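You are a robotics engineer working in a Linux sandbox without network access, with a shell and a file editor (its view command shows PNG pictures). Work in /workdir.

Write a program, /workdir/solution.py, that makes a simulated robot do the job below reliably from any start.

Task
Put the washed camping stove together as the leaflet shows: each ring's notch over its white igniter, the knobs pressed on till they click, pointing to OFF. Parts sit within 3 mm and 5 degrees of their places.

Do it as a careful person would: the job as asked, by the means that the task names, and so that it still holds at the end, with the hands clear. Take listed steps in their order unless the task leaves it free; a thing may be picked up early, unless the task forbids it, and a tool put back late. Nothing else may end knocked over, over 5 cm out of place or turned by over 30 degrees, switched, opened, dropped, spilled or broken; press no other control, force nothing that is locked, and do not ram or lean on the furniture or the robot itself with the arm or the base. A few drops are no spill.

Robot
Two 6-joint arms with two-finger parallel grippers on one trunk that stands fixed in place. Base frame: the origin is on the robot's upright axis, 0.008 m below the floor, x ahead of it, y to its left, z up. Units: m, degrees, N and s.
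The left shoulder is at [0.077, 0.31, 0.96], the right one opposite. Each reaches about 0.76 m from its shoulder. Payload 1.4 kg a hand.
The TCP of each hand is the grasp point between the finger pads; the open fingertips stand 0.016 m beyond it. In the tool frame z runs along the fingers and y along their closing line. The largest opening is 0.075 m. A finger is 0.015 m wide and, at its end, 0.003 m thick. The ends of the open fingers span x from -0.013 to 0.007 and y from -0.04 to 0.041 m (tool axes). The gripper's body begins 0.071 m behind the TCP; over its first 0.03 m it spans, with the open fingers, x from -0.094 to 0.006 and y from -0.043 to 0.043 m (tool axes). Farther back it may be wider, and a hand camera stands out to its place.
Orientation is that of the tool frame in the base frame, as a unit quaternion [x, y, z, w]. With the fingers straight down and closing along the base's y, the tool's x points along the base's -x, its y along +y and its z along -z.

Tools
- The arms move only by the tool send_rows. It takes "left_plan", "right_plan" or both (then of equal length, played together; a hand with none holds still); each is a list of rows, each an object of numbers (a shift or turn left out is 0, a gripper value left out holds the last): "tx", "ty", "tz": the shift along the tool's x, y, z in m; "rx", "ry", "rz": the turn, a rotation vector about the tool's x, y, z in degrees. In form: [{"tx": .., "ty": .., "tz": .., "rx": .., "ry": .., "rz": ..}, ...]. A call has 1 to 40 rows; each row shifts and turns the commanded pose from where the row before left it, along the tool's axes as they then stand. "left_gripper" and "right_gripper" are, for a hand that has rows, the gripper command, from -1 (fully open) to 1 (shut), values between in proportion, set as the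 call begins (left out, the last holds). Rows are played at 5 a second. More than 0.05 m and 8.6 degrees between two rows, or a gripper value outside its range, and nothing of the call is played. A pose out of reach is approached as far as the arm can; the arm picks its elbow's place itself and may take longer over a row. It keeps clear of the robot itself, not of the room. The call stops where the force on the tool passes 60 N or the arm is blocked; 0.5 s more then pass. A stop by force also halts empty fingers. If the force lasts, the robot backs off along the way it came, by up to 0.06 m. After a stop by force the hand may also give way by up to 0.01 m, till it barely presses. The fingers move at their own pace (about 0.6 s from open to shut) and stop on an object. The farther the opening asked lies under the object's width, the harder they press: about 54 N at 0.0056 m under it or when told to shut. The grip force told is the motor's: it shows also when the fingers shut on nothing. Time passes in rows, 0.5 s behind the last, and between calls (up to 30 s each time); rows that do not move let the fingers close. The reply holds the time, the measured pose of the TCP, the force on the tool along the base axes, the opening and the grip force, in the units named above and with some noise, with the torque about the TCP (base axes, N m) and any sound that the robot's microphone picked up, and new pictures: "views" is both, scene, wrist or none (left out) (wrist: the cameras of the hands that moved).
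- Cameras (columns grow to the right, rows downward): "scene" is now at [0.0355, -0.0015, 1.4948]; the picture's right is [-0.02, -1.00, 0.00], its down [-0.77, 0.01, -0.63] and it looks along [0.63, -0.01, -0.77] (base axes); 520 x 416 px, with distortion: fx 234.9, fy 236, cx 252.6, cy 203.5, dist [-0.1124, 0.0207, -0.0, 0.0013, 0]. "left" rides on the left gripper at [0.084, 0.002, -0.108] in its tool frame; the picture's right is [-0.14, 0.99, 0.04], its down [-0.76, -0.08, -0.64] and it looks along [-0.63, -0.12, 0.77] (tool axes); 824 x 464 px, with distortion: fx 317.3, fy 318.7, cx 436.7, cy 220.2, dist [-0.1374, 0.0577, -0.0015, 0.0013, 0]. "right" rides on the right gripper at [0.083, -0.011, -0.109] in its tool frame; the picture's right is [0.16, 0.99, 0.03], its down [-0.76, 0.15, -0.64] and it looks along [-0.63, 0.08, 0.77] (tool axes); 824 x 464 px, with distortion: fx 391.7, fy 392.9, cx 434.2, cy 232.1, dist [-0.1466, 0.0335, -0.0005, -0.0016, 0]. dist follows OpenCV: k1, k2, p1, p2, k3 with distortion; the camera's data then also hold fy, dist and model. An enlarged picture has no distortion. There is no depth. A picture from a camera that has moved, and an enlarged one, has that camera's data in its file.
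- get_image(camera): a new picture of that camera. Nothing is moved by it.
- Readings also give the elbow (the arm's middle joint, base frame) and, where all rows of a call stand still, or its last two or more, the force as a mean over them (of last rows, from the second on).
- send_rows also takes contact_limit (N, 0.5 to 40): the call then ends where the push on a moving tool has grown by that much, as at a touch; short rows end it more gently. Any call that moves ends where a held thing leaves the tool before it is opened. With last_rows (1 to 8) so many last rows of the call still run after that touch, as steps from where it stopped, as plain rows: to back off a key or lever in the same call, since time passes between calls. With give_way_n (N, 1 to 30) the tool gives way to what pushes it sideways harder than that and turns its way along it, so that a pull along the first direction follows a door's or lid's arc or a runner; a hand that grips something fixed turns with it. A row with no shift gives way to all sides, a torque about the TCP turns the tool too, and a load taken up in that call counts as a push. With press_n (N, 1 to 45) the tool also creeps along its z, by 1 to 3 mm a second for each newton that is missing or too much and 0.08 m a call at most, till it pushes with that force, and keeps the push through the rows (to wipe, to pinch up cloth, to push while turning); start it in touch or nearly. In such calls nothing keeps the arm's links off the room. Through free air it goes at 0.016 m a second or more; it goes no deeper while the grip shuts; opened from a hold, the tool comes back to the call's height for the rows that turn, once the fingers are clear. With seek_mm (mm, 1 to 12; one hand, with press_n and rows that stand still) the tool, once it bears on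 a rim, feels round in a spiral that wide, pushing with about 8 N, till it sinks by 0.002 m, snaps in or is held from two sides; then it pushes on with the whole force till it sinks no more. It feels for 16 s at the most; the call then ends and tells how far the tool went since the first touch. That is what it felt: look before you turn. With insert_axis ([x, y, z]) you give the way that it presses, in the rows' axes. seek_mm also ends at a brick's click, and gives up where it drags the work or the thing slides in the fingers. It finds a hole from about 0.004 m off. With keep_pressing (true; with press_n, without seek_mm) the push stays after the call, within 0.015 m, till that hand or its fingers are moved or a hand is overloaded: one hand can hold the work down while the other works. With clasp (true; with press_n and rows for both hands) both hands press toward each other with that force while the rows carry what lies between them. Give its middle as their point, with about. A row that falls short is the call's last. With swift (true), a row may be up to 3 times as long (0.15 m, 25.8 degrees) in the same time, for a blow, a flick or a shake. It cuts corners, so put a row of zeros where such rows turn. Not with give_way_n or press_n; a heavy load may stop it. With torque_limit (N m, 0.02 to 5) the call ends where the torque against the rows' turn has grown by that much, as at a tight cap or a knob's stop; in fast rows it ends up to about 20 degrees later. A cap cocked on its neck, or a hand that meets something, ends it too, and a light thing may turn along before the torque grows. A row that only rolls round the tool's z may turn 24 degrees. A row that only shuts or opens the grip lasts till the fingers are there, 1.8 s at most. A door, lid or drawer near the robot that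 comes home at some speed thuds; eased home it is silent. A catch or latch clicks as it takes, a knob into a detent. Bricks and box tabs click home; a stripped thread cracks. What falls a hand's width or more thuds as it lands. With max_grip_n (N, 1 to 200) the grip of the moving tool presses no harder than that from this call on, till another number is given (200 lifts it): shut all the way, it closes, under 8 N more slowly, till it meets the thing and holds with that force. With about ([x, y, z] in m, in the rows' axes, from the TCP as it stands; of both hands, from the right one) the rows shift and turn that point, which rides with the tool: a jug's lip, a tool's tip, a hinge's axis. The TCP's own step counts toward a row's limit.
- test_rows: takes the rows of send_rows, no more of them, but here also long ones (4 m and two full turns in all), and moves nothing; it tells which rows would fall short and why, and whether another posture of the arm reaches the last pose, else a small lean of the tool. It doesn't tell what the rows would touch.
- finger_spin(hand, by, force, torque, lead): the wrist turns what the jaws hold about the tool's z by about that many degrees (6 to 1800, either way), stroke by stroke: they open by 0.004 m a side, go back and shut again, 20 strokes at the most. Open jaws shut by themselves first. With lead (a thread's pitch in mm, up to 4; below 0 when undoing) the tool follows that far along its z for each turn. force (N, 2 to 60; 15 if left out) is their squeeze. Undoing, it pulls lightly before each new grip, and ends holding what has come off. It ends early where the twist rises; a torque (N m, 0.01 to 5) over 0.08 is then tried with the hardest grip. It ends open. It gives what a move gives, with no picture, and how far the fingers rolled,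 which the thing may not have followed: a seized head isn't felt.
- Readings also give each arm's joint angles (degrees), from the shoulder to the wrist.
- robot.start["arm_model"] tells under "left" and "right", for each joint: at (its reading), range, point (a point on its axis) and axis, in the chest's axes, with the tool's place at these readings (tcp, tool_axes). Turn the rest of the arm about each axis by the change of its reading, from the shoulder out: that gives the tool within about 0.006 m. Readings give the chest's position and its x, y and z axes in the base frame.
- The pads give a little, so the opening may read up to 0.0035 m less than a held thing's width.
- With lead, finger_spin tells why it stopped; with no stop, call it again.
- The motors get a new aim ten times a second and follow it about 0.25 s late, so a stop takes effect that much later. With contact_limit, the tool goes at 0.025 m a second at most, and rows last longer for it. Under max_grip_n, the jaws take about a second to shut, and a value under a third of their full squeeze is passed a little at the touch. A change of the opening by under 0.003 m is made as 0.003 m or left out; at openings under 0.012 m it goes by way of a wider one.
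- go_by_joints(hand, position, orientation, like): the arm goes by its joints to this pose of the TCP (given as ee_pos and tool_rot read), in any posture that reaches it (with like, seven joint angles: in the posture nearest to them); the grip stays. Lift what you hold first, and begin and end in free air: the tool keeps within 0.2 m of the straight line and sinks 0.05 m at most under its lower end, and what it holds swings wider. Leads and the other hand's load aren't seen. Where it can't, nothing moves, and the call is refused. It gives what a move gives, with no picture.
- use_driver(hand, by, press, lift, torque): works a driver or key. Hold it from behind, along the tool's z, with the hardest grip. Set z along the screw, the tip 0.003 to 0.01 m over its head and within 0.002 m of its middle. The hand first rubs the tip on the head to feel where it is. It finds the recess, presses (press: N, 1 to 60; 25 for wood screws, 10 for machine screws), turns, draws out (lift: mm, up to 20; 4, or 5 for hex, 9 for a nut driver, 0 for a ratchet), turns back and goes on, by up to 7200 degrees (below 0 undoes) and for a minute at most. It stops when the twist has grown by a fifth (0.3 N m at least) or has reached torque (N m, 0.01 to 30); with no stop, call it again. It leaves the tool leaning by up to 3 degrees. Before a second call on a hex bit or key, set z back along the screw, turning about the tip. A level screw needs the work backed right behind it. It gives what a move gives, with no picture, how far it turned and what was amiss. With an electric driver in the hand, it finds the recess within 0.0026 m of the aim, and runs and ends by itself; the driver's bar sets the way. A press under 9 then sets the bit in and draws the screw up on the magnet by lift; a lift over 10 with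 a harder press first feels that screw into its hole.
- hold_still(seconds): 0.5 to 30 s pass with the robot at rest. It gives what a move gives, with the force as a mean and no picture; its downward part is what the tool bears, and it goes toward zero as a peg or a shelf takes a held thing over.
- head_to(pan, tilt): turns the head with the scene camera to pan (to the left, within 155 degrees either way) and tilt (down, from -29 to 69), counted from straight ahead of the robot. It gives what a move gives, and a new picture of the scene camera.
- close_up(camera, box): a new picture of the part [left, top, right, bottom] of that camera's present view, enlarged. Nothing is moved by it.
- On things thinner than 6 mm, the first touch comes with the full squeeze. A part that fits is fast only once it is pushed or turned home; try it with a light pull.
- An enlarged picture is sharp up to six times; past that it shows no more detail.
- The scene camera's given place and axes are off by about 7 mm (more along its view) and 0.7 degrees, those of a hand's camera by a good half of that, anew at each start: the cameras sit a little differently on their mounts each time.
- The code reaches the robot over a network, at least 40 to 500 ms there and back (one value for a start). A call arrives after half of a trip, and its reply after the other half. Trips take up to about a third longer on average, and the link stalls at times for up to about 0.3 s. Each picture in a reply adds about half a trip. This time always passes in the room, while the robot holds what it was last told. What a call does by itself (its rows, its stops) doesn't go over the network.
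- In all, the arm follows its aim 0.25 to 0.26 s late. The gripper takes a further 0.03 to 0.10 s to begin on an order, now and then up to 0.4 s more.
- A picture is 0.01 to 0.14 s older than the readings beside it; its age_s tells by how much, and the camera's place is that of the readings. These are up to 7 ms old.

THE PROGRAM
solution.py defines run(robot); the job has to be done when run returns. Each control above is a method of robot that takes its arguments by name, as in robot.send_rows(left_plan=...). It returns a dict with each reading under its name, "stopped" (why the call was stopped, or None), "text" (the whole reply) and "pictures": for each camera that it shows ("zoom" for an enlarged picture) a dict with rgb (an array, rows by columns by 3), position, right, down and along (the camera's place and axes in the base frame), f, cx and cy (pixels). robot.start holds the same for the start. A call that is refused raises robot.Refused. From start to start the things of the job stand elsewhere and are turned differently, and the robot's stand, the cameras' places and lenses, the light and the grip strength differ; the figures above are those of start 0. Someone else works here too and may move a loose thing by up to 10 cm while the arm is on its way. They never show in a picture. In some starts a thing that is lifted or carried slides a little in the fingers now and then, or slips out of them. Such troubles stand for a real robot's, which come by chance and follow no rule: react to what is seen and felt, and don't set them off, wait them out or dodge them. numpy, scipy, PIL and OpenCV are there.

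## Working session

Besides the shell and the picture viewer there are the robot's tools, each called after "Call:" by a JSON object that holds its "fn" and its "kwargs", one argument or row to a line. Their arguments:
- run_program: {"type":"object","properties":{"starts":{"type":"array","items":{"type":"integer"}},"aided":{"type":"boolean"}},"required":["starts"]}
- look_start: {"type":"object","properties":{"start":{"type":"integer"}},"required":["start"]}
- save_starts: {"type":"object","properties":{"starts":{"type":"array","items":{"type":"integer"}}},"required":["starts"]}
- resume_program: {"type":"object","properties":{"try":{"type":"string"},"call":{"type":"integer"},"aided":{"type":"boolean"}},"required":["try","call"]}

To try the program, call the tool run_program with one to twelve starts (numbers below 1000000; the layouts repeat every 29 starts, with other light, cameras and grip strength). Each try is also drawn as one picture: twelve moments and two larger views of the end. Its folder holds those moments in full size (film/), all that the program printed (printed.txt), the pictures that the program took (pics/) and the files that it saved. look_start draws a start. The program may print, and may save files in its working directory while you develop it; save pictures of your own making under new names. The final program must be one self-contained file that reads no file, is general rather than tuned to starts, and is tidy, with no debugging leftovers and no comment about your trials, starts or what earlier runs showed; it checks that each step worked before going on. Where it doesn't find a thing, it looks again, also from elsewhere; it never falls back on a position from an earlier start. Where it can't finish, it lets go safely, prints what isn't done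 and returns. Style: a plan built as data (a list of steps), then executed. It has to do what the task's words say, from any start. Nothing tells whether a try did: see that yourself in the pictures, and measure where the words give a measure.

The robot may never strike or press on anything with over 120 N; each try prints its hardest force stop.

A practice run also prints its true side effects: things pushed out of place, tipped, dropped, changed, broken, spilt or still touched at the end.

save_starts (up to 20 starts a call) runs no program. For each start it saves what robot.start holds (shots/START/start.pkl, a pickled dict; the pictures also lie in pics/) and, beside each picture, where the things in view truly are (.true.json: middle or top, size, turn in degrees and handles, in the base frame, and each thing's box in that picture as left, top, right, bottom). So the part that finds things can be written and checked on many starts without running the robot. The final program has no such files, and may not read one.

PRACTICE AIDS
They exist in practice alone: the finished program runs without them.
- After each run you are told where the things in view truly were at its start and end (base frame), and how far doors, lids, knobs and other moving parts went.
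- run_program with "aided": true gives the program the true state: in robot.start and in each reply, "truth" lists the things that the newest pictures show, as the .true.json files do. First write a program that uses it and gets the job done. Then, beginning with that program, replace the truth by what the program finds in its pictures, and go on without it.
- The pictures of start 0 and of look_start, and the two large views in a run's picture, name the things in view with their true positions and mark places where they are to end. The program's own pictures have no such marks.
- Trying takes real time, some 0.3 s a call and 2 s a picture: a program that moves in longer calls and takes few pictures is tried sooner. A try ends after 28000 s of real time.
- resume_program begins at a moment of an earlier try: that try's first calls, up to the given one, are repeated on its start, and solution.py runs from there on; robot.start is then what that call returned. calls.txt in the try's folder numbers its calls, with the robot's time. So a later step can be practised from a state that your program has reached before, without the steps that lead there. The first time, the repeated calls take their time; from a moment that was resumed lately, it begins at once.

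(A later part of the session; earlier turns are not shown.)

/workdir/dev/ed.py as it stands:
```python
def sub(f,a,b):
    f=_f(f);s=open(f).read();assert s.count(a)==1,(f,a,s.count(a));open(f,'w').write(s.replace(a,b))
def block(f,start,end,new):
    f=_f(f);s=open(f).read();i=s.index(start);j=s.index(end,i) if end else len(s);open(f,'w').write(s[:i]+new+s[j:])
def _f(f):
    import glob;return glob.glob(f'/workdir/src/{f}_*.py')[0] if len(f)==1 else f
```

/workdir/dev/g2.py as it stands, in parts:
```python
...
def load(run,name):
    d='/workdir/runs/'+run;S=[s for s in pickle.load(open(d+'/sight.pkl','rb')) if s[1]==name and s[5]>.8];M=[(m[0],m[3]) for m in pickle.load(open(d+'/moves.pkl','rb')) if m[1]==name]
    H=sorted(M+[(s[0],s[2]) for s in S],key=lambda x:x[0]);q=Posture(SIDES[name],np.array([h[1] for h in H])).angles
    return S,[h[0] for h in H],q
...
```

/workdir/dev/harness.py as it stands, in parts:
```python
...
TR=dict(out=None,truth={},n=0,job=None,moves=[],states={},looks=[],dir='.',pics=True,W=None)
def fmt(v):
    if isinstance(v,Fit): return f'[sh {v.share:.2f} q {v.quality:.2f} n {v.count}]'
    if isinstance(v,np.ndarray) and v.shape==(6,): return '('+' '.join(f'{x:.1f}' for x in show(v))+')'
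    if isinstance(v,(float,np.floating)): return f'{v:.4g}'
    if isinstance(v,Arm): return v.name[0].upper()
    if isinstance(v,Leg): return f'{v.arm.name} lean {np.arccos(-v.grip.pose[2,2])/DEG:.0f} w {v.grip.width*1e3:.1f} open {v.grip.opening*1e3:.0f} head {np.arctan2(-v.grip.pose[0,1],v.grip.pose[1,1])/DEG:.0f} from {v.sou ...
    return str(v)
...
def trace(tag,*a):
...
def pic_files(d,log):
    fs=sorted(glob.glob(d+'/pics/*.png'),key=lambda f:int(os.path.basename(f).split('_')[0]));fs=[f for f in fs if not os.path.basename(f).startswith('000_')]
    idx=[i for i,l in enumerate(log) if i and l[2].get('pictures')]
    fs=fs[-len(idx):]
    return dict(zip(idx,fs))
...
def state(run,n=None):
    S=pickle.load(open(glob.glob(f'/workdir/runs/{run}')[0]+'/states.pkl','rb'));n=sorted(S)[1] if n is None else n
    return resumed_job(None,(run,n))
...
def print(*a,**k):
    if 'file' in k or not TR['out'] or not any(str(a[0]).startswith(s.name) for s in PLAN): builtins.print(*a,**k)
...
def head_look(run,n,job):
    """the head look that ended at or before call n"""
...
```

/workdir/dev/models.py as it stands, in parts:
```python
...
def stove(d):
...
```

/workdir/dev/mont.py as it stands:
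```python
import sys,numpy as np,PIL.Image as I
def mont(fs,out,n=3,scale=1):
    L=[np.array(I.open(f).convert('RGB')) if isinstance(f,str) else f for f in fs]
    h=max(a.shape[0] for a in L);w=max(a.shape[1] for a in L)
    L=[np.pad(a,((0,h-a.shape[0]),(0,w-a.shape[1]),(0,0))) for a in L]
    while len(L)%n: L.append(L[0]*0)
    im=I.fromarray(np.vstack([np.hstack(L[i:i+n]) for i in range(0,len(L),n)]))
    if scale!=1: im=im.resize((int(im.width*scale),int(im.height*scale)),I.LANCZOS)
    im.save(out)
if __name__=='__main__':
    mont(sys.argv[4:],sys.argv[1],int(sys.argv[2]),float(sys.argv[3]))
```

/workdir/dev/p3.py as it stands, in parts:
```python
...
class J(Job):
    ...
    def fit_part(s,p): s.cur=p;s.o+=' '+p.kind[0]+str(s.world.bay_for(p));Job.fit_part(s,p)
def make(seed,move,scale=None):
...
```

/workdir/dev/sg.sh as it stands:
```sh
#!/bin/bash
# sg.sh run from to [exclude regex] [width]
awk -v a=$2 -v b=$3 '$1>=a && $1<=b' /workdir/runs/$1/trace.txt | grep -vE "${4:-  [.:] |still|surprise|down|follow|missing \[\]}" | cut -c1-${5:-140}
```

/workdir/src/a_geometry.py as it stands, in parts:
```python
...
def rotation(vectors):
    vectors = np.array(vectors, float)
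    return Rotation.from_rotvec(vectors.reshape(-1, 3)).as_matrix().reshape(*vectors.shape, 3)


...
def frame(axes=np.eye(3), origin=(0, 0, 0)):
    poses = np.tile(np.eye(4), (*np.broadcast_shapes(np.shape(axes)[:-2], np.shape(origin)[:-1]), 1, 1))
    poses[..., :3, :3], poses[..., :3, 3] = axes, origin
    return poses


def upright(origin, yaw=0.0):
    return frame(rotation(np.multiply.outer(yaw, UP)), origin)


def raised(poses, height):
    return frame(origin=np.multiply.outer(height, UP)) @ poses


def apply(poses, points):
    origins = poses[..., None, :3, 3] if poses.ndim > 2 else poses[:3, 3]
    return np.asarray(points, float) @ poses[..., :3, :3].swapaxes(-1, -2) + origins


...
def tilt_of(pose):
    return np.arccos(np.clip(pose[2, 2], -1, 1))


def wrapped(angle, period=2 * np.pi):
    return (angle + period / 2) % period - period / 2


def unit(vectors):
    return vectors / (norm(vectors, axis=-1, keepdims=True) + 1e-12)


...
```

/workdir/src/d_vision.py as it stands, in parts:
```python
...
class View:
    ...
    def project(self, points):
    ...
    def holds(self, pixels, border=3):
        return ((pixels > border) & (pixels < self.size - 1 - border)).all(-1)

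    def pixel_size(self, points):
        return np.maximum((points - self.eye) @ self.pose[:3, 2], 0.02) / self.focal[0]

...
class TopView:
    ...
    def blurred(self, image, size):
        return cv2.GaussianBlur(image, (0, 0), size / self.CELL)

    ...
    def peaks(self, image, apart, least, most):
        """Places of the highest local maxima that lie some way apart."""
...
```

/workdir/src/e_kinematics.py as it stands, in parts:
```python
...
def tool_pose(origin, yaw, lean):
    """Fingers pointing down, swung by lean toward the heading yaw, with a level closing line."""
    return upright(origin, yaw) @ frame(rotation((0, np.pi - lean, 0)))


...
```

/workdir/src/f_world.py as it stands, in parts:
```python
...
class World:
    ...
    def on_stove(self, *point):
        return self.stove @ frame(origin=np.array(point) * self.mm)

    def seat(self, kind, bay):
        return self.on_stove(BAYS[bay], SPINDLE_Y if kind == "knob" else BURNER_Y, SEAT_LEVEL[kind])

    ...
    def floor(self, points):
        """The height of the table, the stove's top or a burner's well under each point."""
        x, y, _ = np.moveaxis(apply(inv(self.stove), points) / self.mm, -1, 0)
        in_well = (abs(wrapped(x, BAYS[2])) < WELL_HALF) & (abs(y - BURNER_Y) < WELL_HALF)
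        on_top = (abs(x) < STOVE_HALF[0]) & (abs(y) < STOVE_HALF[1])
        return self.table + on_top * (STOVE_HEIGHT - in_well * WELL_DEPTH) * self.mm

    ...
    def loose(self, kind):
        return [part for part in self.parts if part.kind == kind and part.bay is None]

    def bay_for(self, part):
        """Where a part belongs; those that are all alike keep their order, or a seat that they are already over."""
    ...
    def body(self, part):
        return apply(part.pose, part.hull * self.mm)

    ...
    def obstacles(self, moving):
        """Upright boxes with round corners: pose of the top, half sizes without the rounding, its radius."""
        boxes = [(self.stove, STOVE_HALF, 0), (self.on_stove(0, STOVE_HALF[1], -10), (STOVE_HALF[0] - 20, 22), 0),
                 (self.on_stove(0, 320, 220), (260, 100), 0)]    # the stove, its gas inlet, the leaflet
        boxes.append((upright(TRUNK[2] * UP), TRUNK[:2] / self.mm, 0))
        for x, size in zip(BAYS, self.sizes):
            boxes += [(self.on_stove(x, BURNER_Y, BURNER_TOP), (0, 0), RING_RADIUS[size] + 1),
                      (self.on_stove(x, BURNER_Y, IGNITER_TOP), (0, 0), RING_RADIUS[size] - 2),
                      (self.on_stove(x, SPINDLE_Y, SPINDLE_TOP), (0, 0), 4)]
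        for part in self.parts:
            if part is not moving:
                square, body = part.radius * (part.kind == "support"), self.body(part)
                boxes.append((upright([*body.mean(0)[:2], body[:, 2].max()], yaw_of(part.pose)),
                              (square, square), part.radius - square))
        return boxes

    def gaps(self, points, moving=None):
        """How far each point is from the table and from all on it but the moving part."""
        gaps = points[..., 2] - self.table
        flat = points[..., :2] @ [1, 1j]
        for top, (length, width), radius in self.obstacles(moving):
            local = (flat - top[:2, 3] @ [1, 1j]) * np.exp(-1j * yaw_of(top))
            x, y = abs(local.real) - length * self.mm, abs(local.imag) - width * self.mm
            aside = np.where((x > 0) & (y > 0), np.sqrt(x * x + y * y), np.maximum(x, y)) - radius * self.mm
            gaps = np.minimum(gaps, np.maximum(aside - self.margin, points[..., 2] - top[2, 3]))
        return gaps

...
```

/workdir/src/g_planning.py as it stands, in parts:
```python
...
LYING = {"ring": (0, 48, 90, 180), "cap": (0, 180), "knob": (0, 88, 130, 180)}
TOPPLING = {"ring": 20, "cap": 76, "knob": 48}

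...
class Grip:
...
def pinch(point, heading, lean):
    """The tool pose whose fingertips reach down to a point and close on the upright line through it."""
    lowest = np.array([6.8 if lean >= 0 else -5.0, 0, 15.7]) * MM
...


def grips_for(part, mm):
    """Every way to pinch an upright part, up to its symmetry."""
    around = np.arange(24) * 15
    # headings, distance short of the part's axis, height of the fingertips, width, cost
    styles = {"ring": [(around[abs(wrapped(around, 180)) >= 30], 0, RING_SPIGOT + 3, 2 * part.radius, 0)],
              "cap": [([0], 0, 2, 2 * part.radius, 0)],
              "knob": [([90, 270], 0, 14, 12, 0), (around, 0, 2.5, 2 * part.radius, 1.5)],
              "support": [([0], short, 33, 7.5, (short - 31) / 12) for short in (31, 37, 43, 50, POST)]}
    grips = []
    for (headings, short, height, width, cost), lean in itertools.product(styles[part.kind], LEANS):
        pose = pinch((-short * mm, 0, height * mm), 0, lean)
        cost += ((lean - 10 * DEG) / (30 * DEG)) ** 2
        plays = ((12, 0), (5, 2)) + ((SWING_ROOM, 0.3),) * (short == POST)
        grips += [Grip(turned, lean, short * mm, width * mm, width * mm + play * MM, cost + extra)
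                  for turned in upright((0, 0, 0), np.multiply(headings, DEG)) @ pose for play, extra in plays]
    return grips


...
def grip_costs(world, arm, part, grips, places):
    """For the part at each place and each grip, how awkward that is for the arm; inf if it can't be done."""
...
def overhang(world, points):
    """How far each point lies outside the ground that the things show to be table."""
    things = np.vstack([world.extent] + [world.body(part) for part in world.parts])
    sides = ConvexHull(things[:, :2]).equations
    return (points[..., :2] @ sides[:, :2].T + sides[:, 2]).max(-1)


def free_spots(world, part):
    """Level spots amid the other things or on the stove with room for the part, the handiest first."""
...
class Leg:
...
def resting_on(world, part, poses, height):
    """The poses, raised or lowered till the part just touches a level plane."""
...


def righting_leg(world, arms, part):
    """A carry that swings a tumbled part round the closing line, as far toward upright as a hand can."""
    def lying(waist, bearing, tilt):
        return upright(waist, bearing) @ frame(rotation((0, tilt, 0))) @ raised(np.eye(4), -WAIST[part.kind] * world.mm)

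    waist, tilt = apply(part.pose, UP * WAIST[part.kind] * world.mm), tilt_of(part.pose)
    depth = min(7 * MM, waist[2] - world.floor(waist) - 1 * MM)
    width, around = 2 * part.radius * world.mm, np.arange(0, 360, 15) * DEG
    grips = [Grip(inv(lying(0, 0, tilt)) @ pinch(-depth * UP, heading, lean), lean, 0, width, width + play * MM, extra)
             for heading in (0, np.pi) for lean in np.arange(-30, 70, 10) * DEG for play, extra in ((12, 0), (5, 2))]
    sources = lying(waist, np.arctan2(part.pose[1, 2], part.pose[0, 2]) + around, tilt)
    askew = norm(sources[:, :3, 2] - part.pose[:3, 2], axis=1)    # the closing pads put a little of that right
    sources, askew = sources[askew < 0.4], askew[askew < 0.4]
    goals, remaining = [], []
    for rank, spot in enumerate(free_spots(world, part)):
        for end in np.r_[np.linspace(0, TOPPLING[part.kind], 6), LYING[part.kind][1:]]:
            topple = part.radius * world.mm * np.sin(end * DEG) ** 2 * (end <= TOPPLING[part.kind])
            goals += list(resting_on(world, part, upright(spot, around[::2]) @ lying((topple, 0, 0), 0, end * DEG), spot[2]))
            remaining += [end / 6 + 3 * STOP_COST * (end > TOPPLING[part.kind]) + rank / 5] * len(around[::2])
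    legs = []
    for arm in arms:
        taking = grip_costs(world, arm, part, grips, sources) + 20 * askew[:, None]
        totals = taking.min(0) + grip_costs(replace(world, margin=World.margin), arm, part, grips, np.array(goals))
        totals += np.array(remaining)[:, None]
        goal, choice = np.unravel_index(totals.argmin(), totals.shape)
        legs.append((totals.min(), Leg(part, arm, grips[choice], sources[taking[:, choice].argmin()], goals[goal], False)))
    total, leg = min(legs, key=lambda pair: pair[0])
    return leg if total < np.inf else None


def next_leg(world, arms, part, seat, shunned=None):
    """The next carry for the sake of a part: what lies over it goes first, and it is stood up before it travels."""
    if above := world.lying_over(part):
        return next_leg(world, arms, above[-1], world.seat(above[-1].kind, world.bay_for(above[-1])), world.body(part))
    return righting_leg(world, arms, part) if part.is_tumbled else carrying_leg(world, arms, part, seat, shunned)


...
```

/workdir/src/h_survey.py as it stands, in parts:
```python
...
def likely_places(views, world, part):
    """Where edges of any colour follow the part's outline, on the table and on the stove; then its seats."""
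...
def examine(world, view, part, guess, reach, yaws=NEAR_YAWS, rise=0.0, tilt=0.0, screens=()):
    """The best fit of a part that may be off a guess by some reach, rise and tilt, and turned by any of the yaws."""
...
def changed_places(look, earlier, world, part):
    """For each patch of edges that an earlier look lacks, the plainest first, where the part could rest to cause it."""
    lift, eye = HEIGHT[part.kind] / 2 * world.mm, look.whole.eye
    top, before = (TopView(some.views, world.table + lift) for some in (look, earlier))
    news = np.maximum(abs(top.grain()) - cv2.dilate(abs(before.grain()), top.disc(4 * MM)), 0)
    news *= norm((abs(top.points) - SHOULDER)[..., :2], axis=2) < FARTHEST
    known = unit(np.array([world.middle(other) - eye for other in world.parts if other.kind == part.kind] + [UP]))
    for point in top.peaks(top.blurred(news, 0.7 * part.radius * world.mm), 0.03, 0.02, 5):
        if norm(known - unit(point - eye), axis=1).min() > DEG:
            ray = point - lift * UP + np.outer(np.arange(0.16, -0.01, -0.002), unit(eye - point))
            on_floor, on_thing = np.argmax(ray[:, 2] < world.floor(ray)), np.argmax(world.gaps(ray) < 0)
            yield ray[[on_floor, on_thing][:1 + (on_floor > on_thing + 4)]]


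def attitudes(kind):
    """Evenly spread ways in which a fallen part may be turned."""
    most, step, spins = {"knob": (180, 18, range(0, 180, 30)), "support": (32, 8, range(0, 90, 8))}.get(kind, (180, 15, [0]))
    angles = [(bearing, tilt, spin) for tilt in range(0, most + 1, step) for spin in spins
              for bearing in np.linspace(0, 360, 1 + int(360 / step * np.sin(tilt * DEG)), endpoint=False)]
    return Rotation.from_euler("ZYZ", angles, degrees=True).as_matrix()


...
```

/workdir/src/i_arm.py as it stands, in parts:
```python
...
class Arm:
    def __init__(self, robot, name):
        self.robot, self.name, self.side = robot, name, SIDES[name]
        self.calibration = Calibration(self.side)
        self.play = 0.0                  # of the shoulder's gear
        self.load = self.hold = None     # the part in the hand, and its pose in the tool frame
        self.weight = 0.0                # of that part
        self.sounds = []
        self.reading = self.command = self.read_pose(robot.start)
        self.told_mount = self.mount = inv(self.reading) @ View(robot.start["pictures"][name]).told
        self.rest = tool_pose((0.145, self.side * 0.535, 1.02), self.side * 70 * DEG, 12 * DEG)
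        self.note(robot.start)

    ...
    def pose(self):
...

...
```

```bash
cd /workdir; cat > dev/ev.sh <<'EOF'
#!/bin/bash
# events: setbacks, fallen, tumbled truth, turn
for d in /workdir/runs/$1*; do echo "== $(basename $d)"; grep -E "^[0-9]+ (SETBACK|fallen.* 0\.[6-9][0-9]/|fallen.* 1\.[0-9][0-9]/|missing \[.+\]|  : .* tilt ([0-9]{2,3}|[0-9]+/[0-9]{2,3})|turn .* -?[3-9]\.[0-9]*$|seated.*False|Trace)" $d/trace.txt | sed 's/truth-est//;s/; the commanded.*//;s/  */ /g' | cut -c1-${2:-110} | head -${3:-40}; done
EOF
chmod +x dev/ev.sh; dev/ev.sh 040
```

```text
== 040_start22
207 SETBACK INJECTED medium ring
224 fallen medium ring [ 0.55 -0.15 0.74] 0.79/91/179 0.81/96/179 0.80/93/179 0.79/91/179 0.79/91/180
224 : medium ring [ 0.56 -0.15 0.77] None [-1. 0. 0.2] yaw 11.6 tilt 180/179.5
268 fallen medium ring [0.38 0. 0.74] 0.80/72/90 0.67/60/85 0.43/64/48 0.45/51/92 0.44/63/92
268 : medium ring [0.36 0.01 0.76] None [-1.3 1.9 0.2] yaw 86.6 tilt 90/89.9
459 SETBACK INJECTED small cap
472 fallen small cap [0.53 0.23 0.79] 1.23/64/0 1.22/63/0 1.19/61/0 0.77/39/21 0.68/33/39
493 SETBACK INJECTED medium cap
507 fallen medium cap [0.56 0.02 0.79] 1.29/64/7 1.29/64/7 1.26/62/7 1.26/62/7 1.25/62/7
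507 : medium cap [0.57 0.03 0.81] None [ 1.2 -0.4 -1.2] yaw 0.0 tilt 173/172.7
507 SETBACK the medium cap can't be brought to its place
515 fallen medium cap [0.56 0.02 0.79] 1.28/64/7 1.29/64/7 1.25/62/7 1.24/61/7 1.24/61/7
515 : medium cap [0.57 0.03 0.81] None [ 1.2 -0.4 -1.2] yaw 0.0 tilt 173/172.7
515 SETBACK the medium cap can't be brought to its place
523 fallen medium cap [0.56 0.02 0.79] 1.28/64/7 1.29/64/7 1.24/62/7 1.24/61/7 1.23/61/7
523 : medium cap [0.57 0.03 0.81] None [ 1.2 -0.4 -1.2] yaw 0.0 tilt 173/172.7
523 SETBACK the medium cap can't be brought to its place
531 fallen medium cap [0.56 0.02 0.79] 1.29/64/7 1.29/64/7 1.25/62/7 1.25/62/7 1.25/62/7
531 : medium cap [0.57 0.03 0.81] None [ 1.2 -0.4 -1.2] yaw 0.0 tilt 173/172.7
531 SETBACK the medium cap can't be brought to its place
539 fallen medium cap [0.56 0.02 0.79] 1.28/64/7 1.28/64/7 1.26/62/7 1.26/62/7 1.25/62/7
539 : medium cap [0.57 0.03 0.81] None [ 1.2 -0.4 -1.2] yaw 0.0 tilt 173/172.7
539 SETBACK the small cap can't be brought to its place
547 fallen medium cap [0.56 0.02 0.79] 1.28/64/7 1.29/64/7 1.25/62/7 1.24/62/7 1.23/61/7
547 : medium cap [0.57 0.03 0.81] None [ 1.2 -0.4 -1.2] yaw 0.0 tilt 173/172.7
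547 SETBACK the medium cap can't be brought to its place
555 fallen medium cap [0.56 0.02 0.79] 1.28/64/7 1.29/64/7 1.24/61/7 1.24/61/7 1.23/61/7
555 : medium cap [0.57 0.03 0.81] None [ 1.2 -0.4 -1.2] yaw 0.0 tilt 173/172.7
555 SETBACK the small cap can't be brought to its place
564 fallen medium cap [0.56 0.02 0.79] 1.28/64/7 1.29/64/7 1.25/63/7 1.22/60/8 1.21/60/7
564 : medium cap [0.57 0.03 0.81] None [ 1.2 -0.4 -1.2] yaw 0.0 tilt 173/172.7
564 SETBACK the medium cap can't be brought to its place
572 fallen medium cap [0.56 0.02 0.79] 1.29/64/7 1.29/64/7 1.25/62/7 1.24/61/7 1.23/61/7
572 : medium cap [0.57 0.03 0.81] None [ 1.2 -0.4 -1.2] yaw 0.0 tilt 173/172.7
572 SETBACK the small cap can't be brought to its place
580 fallen medium cap [0.56 0.02 0.79] 1.29/64/7 1.29/64/7 1.25/62/7 1.24/61/7 1.23/61/7
580 : medium cap [0.57 0.03 0.81] None [ 1.2 -0.4 -1.2] yaw 0.0 tilt 173/172.7
580 SETBACK the medium cap can't be brought to its place
588 fallen medium cap [0.56 0.02 0.79] 1.28/64/7 1.28/64/7 1.26/63/7 1.25/62/7 1.24/61/7
588 : medium cap [0.57 0.03 0.81] None [ 1.2 -0.4 -1.2] yaw 0.0 tilt 173/172.7
== 040_start28
69 SETBACK INJECTED medium ring
84 fallen medium ring [0.14 0.66 0.73] 0.75/59/49 0.61/38/49 0.57/45/89 0.49/27/49 0.47/30/49
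84 : medium ring [0.12 0.64 0.74] None [ 435.4 -472.7 47.7] yaw 146.9 tilt 0/49.2
86 SETBACK the medium ring is not where it was
100 fallen medium ring [0.55 0.17 0.78] 0.54/53/45 0.62/67/34 0.47/49/43 0.55/64/13 0.53/52/37
101 fallen medium ring [0.3 0.79 0.73] 0.60/36/89 0.55/35/91 0.59/35/67 0.49/36/87 0.61/32/113
101 fallen medium ring [0.34 0.83 0.73] 0.77/55/113 0.56/41/89 0.43/22/91 0.52/45/113 0.47/37/84
101 : medium ring [0.32 0.81 0.76] None [ 239.3 -629.4 39. ] yaw -92.3 tilt 0/112.8
103 SETBACK the medium ring is not where it was
118 fallen medium ring [0.31 0.79 0.73] 0.63/40/89 0.59/35/67 0.64/34/113 0.49/27/91 0.47/33/87
118 : medium ring [0.31 0.77 0.75] None [ 267.9 -603.8 41.5] yaw 66.0 tilt 0/89.1
120 SETBACK the medium ring is not where it was
134 fallen medium ring [0.55 0.17 0.78] 0.68/69/6 0.63/66/35 0.62/69/36 0.52/52/46 0.46/51/43
153 SETBACK INJECTED small ring
167 fallen small ring [ 0.55 -0.06 0.78] 0.98/91/47 0.95/90/47 0.95/85/47 0.91/86/47 0.86/80/50
168 fallen medium ring [0.16 0.22 0.73] 0.76/55/78 0.54/27/78 0.54/27/78 0.38/30/75 0.09/8/45
168 fallen medium ring [0.13 0.18 0.88] 0.76/57/78 0.76/57/78 0.76/57/78 0.77/57/78 0.76/57/78
168 : small ring [ 0.55 -0.06 0.79] None [ 0.1 -0.4 -1.5] yaw 89.5 tilt 47/46.8
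168 : medium ring [0.17 0.23 0.74] None [367.6 -57.3 47. ] yaw -133.7 tilt 0/77.6
203 fallen small ring [0.3 0.79 0.73] 0.83/58/87 0.78/52/93 0.70/39/87 0.81/54/113 0.71/50/113
203 fallen medium ring [0.34 0.83 0.73] 0.75/35/113 0.60/21/87 0.52/31/90 0.58/20/113 0.40/20/90
204 fallen medium ring [0.32 0.79 0.77] 0.60/46/90 0.50/30/90 0.47/24/113 0.24/21/48 0.28/24/92
204 : small ring [0.32 0.79 0.75] None [ 256.5 -623.3 45.6] yaw 66.3 tilt 0/87.5
204 : medium ring [0.31 0.82 0.76] None [ 243.7 -637.6 39.4] yaw -92.8 tilt 0/112.9
204 SETBACK the small ring can't be brought to its place
216 fallen small ring [0.3 0.79 0.73] 0.83/58/87 0.80/55/87 0.77/52/93 0.69/40/88 0.69/39/88
217 fallen medium ring [0.32 0.79 0.77] 0.72/53/113 0.49/29/90 0.38/20/90 0.46/24/113 0.24/22/48
217 : small ring [0.32 0.79 0.74] None [ 256.4 -623.6 45.7] yaw 66.6 tilt 0/87.5
217 : medium ring [0.3 0.78 0.8 ] None [ 259.6 -594.2 0.3] yaw -92.8 tilt 0/113.0
219 SETBACK the medium ring is not where it was
234 fallen small ring [0.35 0.84 0.73] 0.78/55/89 0.59/39/87 0.69/48/113 0.46/50/37 0.36/28/48
236 fallen medium ring [ 0.28 -0.75 0.73] 0.72/51/90 0.63/51/89 0.45/35/71 0.22/20/85 0.15/19/51
236 : small ring [0.34 0.85 0.75] None [ 210.6 -678. 45.9] yaw -111.8 tilt 0/88.7
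236 : medium ring [ 0.28 -0.73 0.75] None [208. 345.2 -12. ] yaw -44.8 tilt 0/90.0
238 SETBACK the medium ring is not where it was
253 fallen small ring [0.34 0.84 0.73] 0.78/55/89 0.63/43/113 0.49/39/81 0.44/48/37 0.47/38/82
257 : small ring [0.34 0.85 0.74] None [ 210.6 -677.9 45.9] yaw -113.7 tilt 0/88.6
257 missing ['medium ring']
257 SETBACK the small ring can't be brought to its place
267 fallen medium ring [ 0.12 -0.12 0.88] 0.75/57/78 0.75/57/78 0.75/57/78 0.72/55/78 0.53/28/78
```

```bash
cd /workdir && dev/sg.sh 040_start28 168 192 "  : |still|surprise|follow|missing \[\]|stove|fallen|lead|down" 170; cd dev; python - <<'EOF'
from lib import *
fs=[f for f in sorted(glob.glob('/workdir/runs/040_start28/o*.jpg')) if 168<=int(os.path.basename(f)[1:4])<=195 and 'stove' not in f]
d='/workdir/runs/040_start28';L=pickle.load(open(d+'/log.pkl','rb'));F=pic_files(d,L)
ims=[cv2.resize(cv2.imread(f)[...,::-1],(412,232)) for f in fs]+[cv2.resize(cv2.imread(F[n])[...,::-1],(412,232)) for n in [k for k in F if 183<k<190][:1]+[100,167]]
mont(ims,'/workdir/v/a.png',3)
EOF
```

```text
168 margin 0.003
168 leg small ring 1 left lean 3 w 38.4 open 50 head 180 from [ 0.55 -0.06] to [0.28 0.03] last False
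169   . L 44 lag (-9.8 -41.1 -6.2 -0.7 -0.9 -4.8) F [-2.  1. -1.] w 0.0508 {'left_gripper': -0.3448417251909621}  
170   . L 44 lag (-2.0 -0.6 -2.1 0.1 0.2 -0.4) F [-1.  2. -0.] w 0.0508 {'left_gripper': -0.3448417251909621}  
171 spot small ring [sh 0.89 q 1.02 n 83] moved (-1.6 -2.4 -0.7 -4.3 4.2 -4.5) truth-est [ 0.5  0.9 -0.6] yaw 91.4 tilt 47/47.7
172   . L 7 lag (-0.1 0.9 -1.4 0.1 -0.1 -0.3) F [ 2. -1. -0.] w 0.0508   
173 spot small ring [sh 0.94 q 0.98 n 90] moved (2.3 1.7 0.4 5.6 -7.4 1.4) truth-est [-0.5  0.1 -1. ] yaw 94.1 tilt 47/47.7
174   . L 1 lag (-0.2 2.0 -7.6 0.3 0.3 0.3) F [ 2. -1.  0.] w 0.0508   
175   . L 1 lag (0.1 2.2 -6.3 0.3 0.2 0.5) F [-0.  0.  0.] w 0.0508   
176   . L 2 lag (0.0 3.0 -6.7 0.3 0.3 0.5) F [ 0. -1.  0.] w 0.0508   
177   . L 1 lag (0.4 2.4 -5.7 0.3 0.2 0.5) F [ 0. -0.  0.] w 0.0508   
178   . L 1 lag (-1.1 2.1 -5.8 0.6 0.6 0.3) F [ 0.  1. -0.] w 0.0371 {'left_gripper': 1.0}  
178 width 0.0371 0.03843
179   . L 3 lag (1.4 -0.9 5.8 -0.3 -0.6 -0.1) F [ 1. -1. -0.] w 0.0371   
180   . L 4 lag (2.3 -1.9 7.7 -0.6 -1.0 -0.2) F [-0.  0. -1.] w 0.0371   
181   . L 2 lag (0.7 -1.6 6.3 -0.6 -1.0 -0.3) F [ 0. -0. -0.] w 0.0371   
182 hold small ring [sh 0.91 q 1.01 n 77] moved (1.2 -1.6 0.7 0.2 -0.3 0.4) truth-est [-0.3  0.4 -1.7] yaw 79.9 tilt 47/46.8
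182 rose 0.02901
183   . L 16 lag (-0.5 1.2 -4.6 0.5 -0.1 -0.0) F [ 0.  1. -0.] w 0.0371   
185   . L 2 lag (0.1 1.5 -3.9 0.5 -0.2 -0.0) F [-0.  1.  1.] w 0.0371   
186   . L 2 lag (0.1 1.8 -4.0 0.6 -0.1 -0.1) F [-0. -0. -0.] w 0.0371   
187   . L 2 lag (0.3 1.5 -3.8 0.6 -0.1 -0.1) F [-1. -0.  0.] w 0.0371   
188   . L 2 lag (0.4 1.9 -3.2 0.5 -0.2 -0.1) F [-0. -0. -0.] w 0.0371   
189   . L 1 lag (0.0 2.5 -3.8 0.5 -0.2 -0.1) F [-1.  1.  1.] w 0.0371   
190   . L 1 lag (0.9 -0.3 -0.5 -0.2 -0.1 0.1) F [ 0. -0. -1.] w 0.0371   
191   . L 1 lag (0.6 -0.2 -0.6 0.0 -0.2 0.0) F [-1. -1. -1.] w 0.05 {'left_gripper': -0.3448417251909621}  ['heard: thud']
192   . L 6 lag (0.8 -1.2 2.6 -0.0 -0.0 -0.0) F [-0.  0. -1.] w 0.05   ['heard: thud']
```

View /workdir/v/a.png

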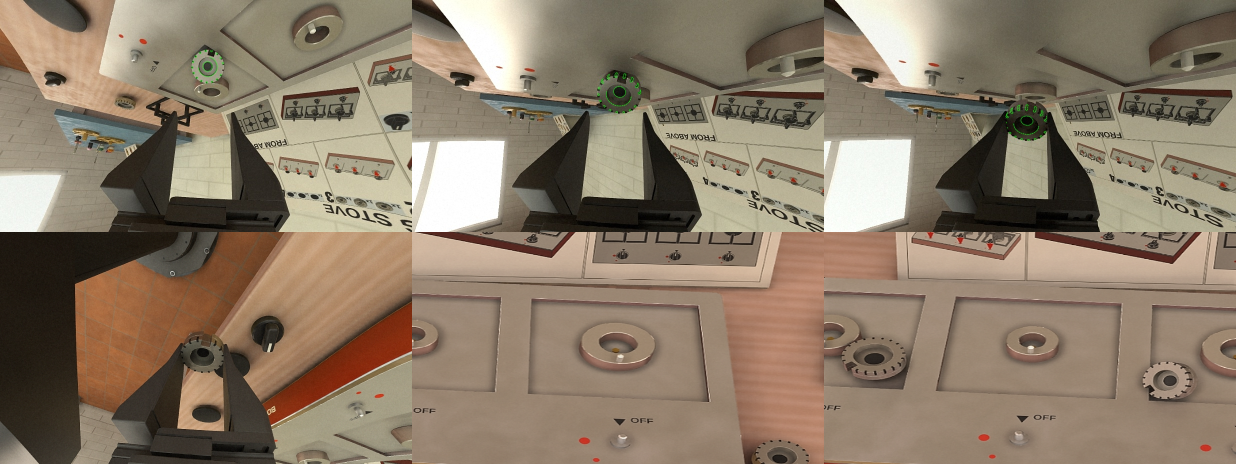

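```bash
cd /workdir && dev/sg.sh 040_start28 70 84 "  [.:] |still|follow" 150; cd dev; cat > t11.py <<'EOF'
from lib import *
import lib
lib.trace=lambda *a:None
j=state('040_start28',69);w=j.world;k=head_look('040_start28',84,j);p=j.arms[0].load or j.arms[1].load;w.parts=[q for q in w.parts if str(q)!=str(p)]
t=[t for t in k.truth if t['name']=='medium burner ring'][0];c=apply(w.stove@inv(TR['W']),t['centre']);print(t['tilt'],apply(inv(w.stove),c)/w.mm)
for pl in likely_places(k.views,w,p): print(((pl[:3,3]-c)*1e3).round())
pl=upright([*c[:2],w.floor(c)]);print(w.gaps(pl[:3,3]+UP*.004))
for v in k.tiles+k.details:
    if v.holds(v.project(c),30): print(v.pixel_size(c),fmt(examine(w,v,p,pl,.01,EVERY_YAW)),fmt(examine(w,v,p,pl,.01,EVERY_YAW,rise=.003)))
EOF
python t11.py
```

```text
81 lead medium ring [0.17 0.62 0.73] [sh 0.18 q 0.13 n 24]
82 lead medium ring [0.59 0.21 0.78] [sh 0.27 q 0.15 n 34]
83 lead medium ring [0.59 0.05 0.78] [sh 0.20 q 0.11 n 25]
84 lead medium ring [ 0.59 -0.1   0.78] [sh 0.20 q 0.13 n 25]
84 fallen medium ring [0.55 0.17 0.78] 0.53/56/47 0.58/62/9 0.58/64/34 0.43/43/44 0.50/51/38
84 fallen medium ring [0.14 0.61 0.73] 0.54/40/51 0.57/42/89 0.53/29/51 0.56/41/129 0.40/36/86
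84 fallen medium ring [0.14 0.66 0.73] 0.75/59/49 0.61/38/49 0.57/45/89 0.49/27/49 0.47/30/49
84 missing []
84 margin 0.003
84 leg medium ring 0 left lean 39 w 46.5 open 59 head -0 from [0.12 0.64] to [ 0.3  -0.09] last False
0 [-113.31   -3.81    5.88]
[-385.  450.  -65.]
[37. 43. -9.]
[  39. -114.   -9.]
[  42. -271.   -9.]
-0.0009556491316800031
0.0013230905230402642 [sh 0.95 q 0.74 n 59] [sh 0.95 q 0.75 n 60]
0.0005939893086870061 [sh 0.93 q 0.86 n 121] [sh 0.96 q 0.88 n 124]
0.0005921799592731487 [sh 0.96 q 0.87 n 124] [sh 0.96 q 0.88 n 124]
```

```bash
cd /workdir/dev && cat > e.py <<'EOF'
from ed import *
sub('f','''        gaps = points[..., 2] - self.table
''','''        gaps = points[..., 2] - self.floor(points)
''')
block('f','        boxes = [(self.stove, STOVE_HALF, 0)','        for x, size in zip(BAYS, self.sizes):','''        boxes = [(self.on_stove(0, 0, -WELL_DEPTH), STOVE_HALF, 0),
                 (self.on_stove(0, STOVE_HALF[1], -10), (STOVE_HALF[0] - 20, 22), 0),    # the gas inlet
                 (self.on_stove(0, 320, 220), (260, 100), 0),                            # the leaflet
                 (upright(TRUNK[2] * UP), TRUNK[:2] / self.mm, 0)]
''')
sub('f','''        x, y, _ = np.moveaxis(apply(inv(self.stove), points) / self.mm, -1, 0)
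        in_well = (abs(wrapped(x, BAYS[2])) < WELL_HALF) & (abs(y - BURNER_Y) < WELL_HALF)
        on_top = (abs(x) < STOVE_HALF[0]) & (abs(y) < STOVE_HALF[1])
''','''        x, y, _ = np.moveaxis(apply(inv(self.stove), points) / self.mm, -1, 0)
        in_well = np.maximum(abs(wrapped(x, BAYS[2])), abs(y - BURNER_Y)) < WELL_HALF - self.margin / MM
        on_top = np.maximum(abs(x) - STOVE_HALF[0], abs(y) - STOVE_HALF[1]) < self.margin / MM
''')
sub('e','''TRUNK = ''','''PARKED = np.array([0.145, 0.535, 1.02])    # where the left hand waits
TRUNK = ''')
sub('i','tool_pose((0.145, self.side * 0.535, 1.02), ','tool_pose(PARKED * [1, self.side, 1], ')
sub('g','''[world.body(part) for part in world.parts])
    sides''','''[world.body(part) for part in world.parts if not part.is_tumbled])
    sides''')
sub('g','''"cap": [([0], 0, 2, 2 * part.radius, 0)],''','''"cap": [([0], 0, 2, 2 * part.radius, 0), ([0], 0, CAP_SPIGOT + 0.3, 2 * part.radius, 8)],''')
block('h','    news *= norm((abs(top.points)','def attitudes(','''    news *= (top.points[..., 0] > TRUNK[0] + 0.08) & (norm((abs(top.points) - SHOULDER)[..., :2], axis=2) < FARTHEST)
    known = [(world.middle(other), other.radius * world.mm) for other in world.parts if other.kind != "support"]
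    sights = unit(top.points - eye)
    for middle, radius in known + [(PARKED * [1, side, 1], 0.12) for side in SIDES.values()]:
        news *= sights @ unit(middle - eye) < np.cos(radius / norm(middle - eye))
    for point in top.peaks(top.blurred(news, 0.7 * part.radius * world.mm), 0.03, 0.02, 5):
        ray = point - lift * UP + np.outer(np.arange(0.16, -0.01, -0.002), unit(eye - point))
        on_floor, on_thing = np.argmax(ray[:, 2] < world.floor(ray)), np.argmax(world.gaps(ray) < 0)
        yield ray[[on_floor, on_thing][:1 + (on_floor > on_thing + 4)]]


''')
block('g','    depth = min(7 * MM, waist[2]','    sources = lying(waist','''    width, around = 2 * part.radius * world.mm, np.arange(0, 360, 15) * DEG
    styles = itertools.product((0, np.pi), np.r_[-36, -28:65:9] * DEG, ((7, 0), (3, 3), (0.5, 8)), ((12, 0), (5, 2)))
    grips = [Grip(inv(lying(0, 0, tilt)) @ pinch(-depth * MM * UP, heading, lean), lean, 0, width, width + play * MM,
                  shallow + tight) for heading, lean, (depth, shallow), (play, tight) in styles]
''')
block('g','    legs = []\n    for arm in arms:','def next_leg(','''    legs = [(np.inf, None)]
    for arm in arms:
        taking = grip_costs(world, arm, part, grips, sources) + 20 * askew[:, None]
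        for grip, costs in zip(grips, taking.T):
            if costs.min() < np.inf:
                totals = grip_costs(roomy, arm, part, [grip], np.array(goals))[:, 0] + remaining + costs.min()
                legs.append((totals.min(), Leg(part, arm, grip, sources[costs.argmin()], goals[totals.argmin()], False)))
    return min(legs, key=lambda pair: pair[0])[1]


''')
sub('g','''    goals, remaining = [], []
    for rank, spot in enumerate(free_spots(world, part)):''','''    roomy, goals, remaining = replace(world, margin=World.margin), [], []
    for rank, spot in enumerate(free_spots(roomy, part)):''')
sub('g','"cap": 76,','"cap": 80,')
EOF
python e.py; cat > p5.py <<'EOF'
# offline: random fallen part, righting chains
from p3 import *
class K(J):
    def lose(s,p):
        t=tilt_of(p.pose)/DEG;s.o+=f'>{t:.0f} '
        if t<=TOPPLING[p.kind]+.1:
            m=s.world.middle(p)-unit(p.pose[:3,2]*[1,1,0])*p.radius*s.world.mm*np.sin(t*DEG)**2;p.pose=upright([*m[:2],s.world.floor(m)],np.random.rand()*6)
for seed in eval(sys.argv[1]):
    rng=np.random.default_rng(seed);j=make(seed,0);j.__class__=K;w=j.world;j.o=''
    kind=['ring','cap','knob'][seed%3]
    for k in KINDS[:KINDS.index(kind)]:
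        for p in w.loose(k): b=w.bay_for(p);p.pose,p.bay=w.seat(k,b),b
    p=w.loose(kind)[rng.integers(3)];a,b=p.pose[:3,3],w.seat(kind,w.bay_for(p))[:3,3]
    while 1:
        c=a+(b-a)*rng.random()+rng.normal(size=3)*.03;t=rng.choice(LYING[kind])
        P=resting_on(w,p,upright(c,rng.random()*7)@frame(rotation((0,t*DEG,0))),0);B=apply(P,p.hull*w.mm);P=raised(P,(w.floor(B)-B[:,2]).max())
        if replace(w,margin=0).gaps(apply(P,p.hull*w.mm)+UP*1e-4,p).min()>0 and overhang(w,c)<0: break
    p.pose=P;t0=time.time();n=0
    while p.bay is None and n<5:
        n+=1
        try: j.fit_part(p)
        except Setback: j.o+='!';break
    print(seed,'ok  ' if p.bay is not None else 'FAIL',p,t,(apply(inv(w.stove),c)/w.mm)[:2].round(),j.o,round(time.time()-t0),flush=True)
EOF
(python p5.py "range(0,48,2)" >/tmp/a & python p5.py "range(1,48,2)" > /tmp/b; wait; sort -n /tmp/a /tmp/b)
```

```text
0 ok   small ring 90 [278.  -3.]  r1R53~^>90  r1R35^>48  r1L26^>0  r1L27L50 5
1 ok   medium cap 180 [-153. -114.]  c0R62^>64  c0L50 1
2 ok   knob 88 [410. -20.]  k2R35^>48  k2R27L15 3
3 ok   large ring 0 [ 296. -104.]  r2R27L50 2
5 ok   knob 180 [-194.  -73.]  k1L53>88  k1R8^>19  k1L27L0 6
7 ok   small cap 180 [45.  2.]  c1L44^>80  c1L34 1
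9 ok   medium ring 180 [149. -90.]  r0R53^>90  r0R-28^>0  r0L20 5
11 ok   knob 0 [ -60. -107.]  k0L15L10 2
13 ok   small cap 180 [ 92. -63.]  c1R62^>64  c1L40 1
15 ok   small ring 90 [124. -31.]  r1R35^>48  r1L17^>0  r1L40 4
17 ok   knob 180 [ 473. -201.]  k2R-36>88  k2R-1^>19  k2L27L27 8
19 ok   medium cap 0 [-181.  -38.]  c0L27 0
21 ok   medium ring 180 [-19. -60.]  r0R53^>90  r0L53~^>0  r0L50 3
23 ok   knob 130 [315. -98.]  k2R-19^>38  k2R27 1
25 ok   medium cap 0 [-216.   21.]  c0L15 0
27 ok   large ring 90 [212. -75.]  r2R-10^>0  r2R20 2
29 ok   knob 0 [-118. -132.]  k0L15L20 2
31 ok   medium cap 180 [  23. -158.]  c0L53^>64  c0L34 1Traceback (most recent call last):
  File "/workdir/dev/p5.py", line 9, in <module>
    rng=np.random.default_rng(seed);j=make(seed,0);j.__class__=K;w=j.world;j.o=''
                                      ~~~~^^^^^^^^
  File "/workdir/dev/p3.py", line 18, in make
    rng=np.random.default_rng(seed);W,P,sc=copy.deepcopy(L[seed%29])
                                                         ~^^^^^^^^^
KeyError: 4
Traceback (most recent call last):
  File "/workdir/dev/p5.py", line 9, in <module>
    rng=np.random.default_rng(seed);j=make(seed,0);j.__class__=K;w=j.world;j.o=''
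                                      ~~~~^^^^^^^^
  File "/workdir/dev/p3.py", line 18, in make
    rng=np.random.default_rng(seed);W,P,sc=copy.deepcopy(L[seed%29])
                                                         ~^^^^^^^^^
KeyError: 4
```

```bash
cd /workdir/dev && sed -i 's/^    rng=np.random.default_rng(seed);j=make/    if seed%29==4: continue\n&/' p5.py && (python p5.py "range(6,150,2)" >/tmp/a & python p5.py "range(35,150,2)" > /tmp/b; wait; sort -n /tmp/a /tmp/b > /tmp/c; wc -l /tmp/c; grep FAIL /tmp/c; grep "cap 180" /tmp/c | head -12)
```

```text
126 /tmp/c
20 FAIL knob 88 [-265.    4.]  k0! 1
87 FAIL medium ring 90 [-212.   -5.]  r0! 0
10 ok   small cap 180 [ 227. -162.]  c1L-28^>80  c1L20 2
16 ok   medium cap 180 [-162.  -50.]  c0L62^>64  c0L15 1
28 ok   medium cap 180 [-115.   -2.]  c0L-19t^>80  c0L27 1
34 ok   large cap 180 [136. -39.]  c2L62^>64  c2L45 1
37 ok   large cap 180 [ 208. -145.]  c2L62^>64  c2L40 3
40 ok   medium cap 180 [-94. -53.]  c0R62^>64  c0L34 1
43 ok   medium cap 180 [ 106. -205.]  c0R-36^>80  c0L15 2
46 ok   medium cap 180 [ 165. -167.]  c0R53^>64  c0L34 2
52 ok   small cap 180 [124. -47.]  c1R62>80  c1R34 1
55 ok   small cap 180 [-61.  -2.]  c1L62^>64  c1L34 1
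64 ok   medium cap 180 [122. -74.]  c0R62^>64  c0L40 2
76 ok   medium cap 180 [-177.  -25.]  c0L53^>80  c0L20 1
```

Call:
{"fn": "run_program", "kwargs": {
  "starts": [22,28,23,26],
  "aided": true
}}

```text
start 22: the program ran to its end; ended at 1228 s after 1014 calls; force stops 0; side effects: none; picture: runs/041_start22/film.png
truly, at the start (base frame, m): medium burner ring middle [0.527, -0.231, 0.749], turned 158.0 degrees; medium burner cap middle [0.465, -0.192, 0.742], turned -13.0 degrees; pan support middle [0.477, 0.554, 0.758], turned -121.0 degrees; small burner ring middle [0.423, -0.29, 0.749], turned -80.0 degrees; small burner cap middle [0.368, 0.279, 0.742], turned -48.0 degrees; pan support middle [0.682, 0.576, 0.758], turned 31.0 degrees; large burner ring middle [0.386, 0.026, 0.749], turned -22.0 degrees; large burner cap middle [0.362, 0.091, 0.742], turned -78.0 degrees; pan support middle [0.644, -0.258, 0.758], turned -112.0 degrees; stove knob middle [0.423, -0.068, 0.749], turned -124.0 degrees; stove knob middle [0.379, 0.188, 0.749], turned 157.0 degrees; stove knob middle [0.373, 0.372, 0.749], turned -130.0 degrees; camping stove middle [0.566, 0.131, 0.772], turned -79.0 degrees
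truly, at the end (base frame, m): medium burner ring middle [0.561, 0.275, 0.799], turned -80.0 degrees; medium burner cap middle [0.561, 0.274, 0.81], turned 162.0 degrees; pan support middle [0.56, 0.275, 0.806], turned -169.0 degrees; small burner ring middle [0.587, 0.135, 0.799], turned -79.0 degrees; small burner cap middle [0.587, 0.135, 0.81], turned -5.0 degrees; pan support middle [0.587, 0.135, 0.806], turned 11.0 degrees; large burner ring middle [0.614, -0.007, 0.799], turned -78.0 degrees; large burner cap middle [0.614, -0.007, 0.81], turned -82.0 degrees; pan support middle [0.613, -0.007, 0.806], turned -79.0 degrees; stove knob middle [0.505, -0.027, 0.805], turned -79.0 degrees; stove knob middle [0.478, 0.114, 0.805], turned -79.0 degrees; stove knob middle [0.452, 0.255, 0.805], turned -80.0 degrees
The stove is put together.
cpu 87

start 28: the program ran to its end; ended at 663 s after 448 calls; force stops 0; side effects: none; picture: runs/041_start28/film.png
truly, at the start (base frame, m): medium burner ring middle [0.35, 0.153, 0.748], turned 146.0 degrees; medium burner cap middle [0.333, -0.001, 0.741], turned -151.0 degrees; pan support middle [0.449, 0.521, 0.758], turned 115.0 degrees; small burner ring middle [0.484, -0.212, 0.748], turned -57.0 degrees; small burner cap middle [0.34, 0.251, 0.741], turned -87.0 degrees; pan support middle [0.644, 0.476, 0.758], turned -31.0 degrees; large burner ring middle [0.514, -0.373, 0.748], turned -21.0 degrees; large burner cap middle [0.373, -0.145, 0.741], turned -57.0 degrees; pan support middle [0.651, -0.335, 0.758], turned 172.0 degrees; stove knob middle [0.525, 0.412, 0.748], turned 180.0 degrees; stove knob middle [0.335, 0.069, 0.748], turned -149.0 degrees; stove knob middle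 [0.355, -0.374, 0.748], turned -34.0 degrees; camping stove middle [0.56, 0.071, 0.774], turned -88.0 degrees
truly, at the end (base frame, m): medium burner ring middle [0.578, 0.228, 0.803], turned -88.0 degrees; medium burner cap middle [0.333, -0.001, 0.741], turned -151.0 degrees; pan support middle [0.449, 0.521, 0.758], turned 115.0 degrees; small burner ring middle [0.639, 0.026, 0.803], turned -114.0 degrees; small burner cap middle [0.34, 0.251, 0.741], turned -87.0 degrees; pan support middle [0.644, 0.476, 0.758], turned -31.0 degrees; large burner ring middle [0.588, -0.085, 0.803], turned -88.0 degrees; large burner cap middle [0.373, -0.145, 0.741], turned -57.0 degrees; pan support middle [0.651, -0.335, 0.758], turned 172.0 degrees; stove knob middle [0.525, 0.412, 0.748], turned 180.0 degrees; stove knob middle [0.335, 0.069, 0.748], turned -149.0 degrees; stove knob middle [0.355, -0.374, 0.748], turned -34.0 degrees
Not done: seat the rings with their notches over the igniters; put the caps on the rings; set the pan supports into the wells; press the knobs on, pointing to OFF
cpu 129

start 23: the program ran to its end; ended at 607 s after 471 calls; force stops 0; side effects: none; picture: runs/041_start23/film.png
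truly, at the start (base frame, m): medium burner ring middle [0.304, -0.355, 0.758], turned 155.0 degrees; medium burner cap middle [0.398, -0.032, 0.752], turned 25.0 degrees; pan support middle [0.471, 0.325, 0.767], turned 18.0 degrees; small burner ring middle [0.331, -0.173, 0.758], turned -131.0 degrees; small burner cap middle [0.383, -0.319, 0.752], turned -173.0 degrees; pan support middle [0.71, 0.239, 0.767], turned -73.0 degrees; large burner ring middle [0.552, -0.381, 0.758], turned -114.0 degrees; large burner cap middle [0.392, 0.114, 0.752], turned 60.0 degrees; pan support middle [0.669, -0.412, 0.767], turned -16.0 degrees; stove knob middle [0.392, 0.227, 0.758], turned -4.0 degrees; stove knob middle [0.553, 0.183, 0.758], turned -110.0 degrees; stove knob middle [0.373, -0.423, 0.758], turned -164.0 degrees; camping stove middle [0.575, -0.081, 0.781], turned -99.0 degrees
truly, at the end (base frame, m): medium burner ring middle [0.653, -0.062, 0.81], turned -93.0 degrees; medium burner cap middle [0.398, -0.032, 0.752], turned 25.0 degrees; pan support middle [0.471, 0.325, 0.767], turned 18.0 degrees; small burner ring middle [0.596, -0.085, 0.809], turned -99.0 degrees; small burner cap middle [0.383, -0.319, 0.752], turned -173.0 degrees; pan support middle [0.71, 0.239, 0.767], turned -73.0 degrees; large burner ring middle [0.573, -0.228, 0.809], turned -99.0 degrees; large burner cap middle [0.392, 0.114, 0.752], turned 60.0 degrees; pan support middle [0.671, -0.413, 0.767], turned -16.0 degrees; stove knob middle [0.392, 0.227, 0.758], turned -4.0 degrees; stove knob middle [0.553, 0.183, 0.758], turned -110.0 degrees; stove knob middle [0.373, -0.423, 0.758], turned -164.0 degrees
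Not done: seat the rings with their notches over the igniters; put the caps on the rings; set the pan supports into the wells; press the knobs on, pointing to OFF
cpu 137

start 26: the program ran to its end; ended at 995 s after 574 calls; force stops 0; side effects: none; picture: runs/041_start26/film.png
truly, at the start (base frame, m): medium burner ring middle [0.421, 0.028, 0.744], turned 84.0 degrees; medium burner cap middle [0.582, -0.278, 0.737], turned 3.0 degrees; pan support middle [0.412, 0.574, 0.754], turned 164.0 degrees; small burner ring middle [0.441, -0.036, 0.744], turned 79.0 degrees; small burner cap middle [0.405, 0.325, 0.737], turned -161.0 degrees; pan support middle [0.641, 0.615, 0.754], turned -14.0 degrees; large burner ring middle [0.458, -0.171, 0.744], turned 75.0 degrees; large burner cap middle [0.429, 0.119, 0.737], turned -91.0 degrees; pan support middle [0.763, -0.123, 0.754], turned 106.0 degrees; stove knob middle [0.409, 0.38, 0.744], turned -117.0 degrees; stove knob middle [0.447, 0.227, 0.744], turned 169.0 degrees; stove knob middle [0.569, -0.154, 0.744], turned 88.0 degrees; camping stove middle [0.63, 0.214, 0.769], turned -85.0 degrees
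truly, at the end (base frame, m): medium burner ring middle [0.507, -0.01, 0.754], turned -85.0 degrees; medium burner cap middle [0.582, -0.278, 0.737], turned 3.0 degrees; pan support middle [0.412, 0.574, 0.754], turned 164.0 degrees; small burner ring middle [0.653, 0.216, 0.798], turned -85.0 degrees; small burner cap middle [0.405, 0.325, 0.737], turned -161.0 degrees; pan support middle [0.641, 0.615, 0.754], turned -14.0 degrees; large burner ring middle [0.667, 0.062, 0.798], turned -85.0 degrees; large burner cap middle [0.425, 0.12, 0.737], turned -94.0 degrees; pan support middle [0.763, -0.123, 0.754], turned 106.0 degrees; stove knob middle [0.409, 0.38, 0.744], turned -117.0 degrees; stove knob middle [0.447, 0.227, 0.744], turned 169.0 degrees; stove knob middle [0.569, -0.154, 0.744], turned 88.0 degrees
Not done: seat the rings with their notches over the igniters; put the caps on the rings; set the pan supports into the wells; press the knobs on, pointing to OFF
cpu 164
```

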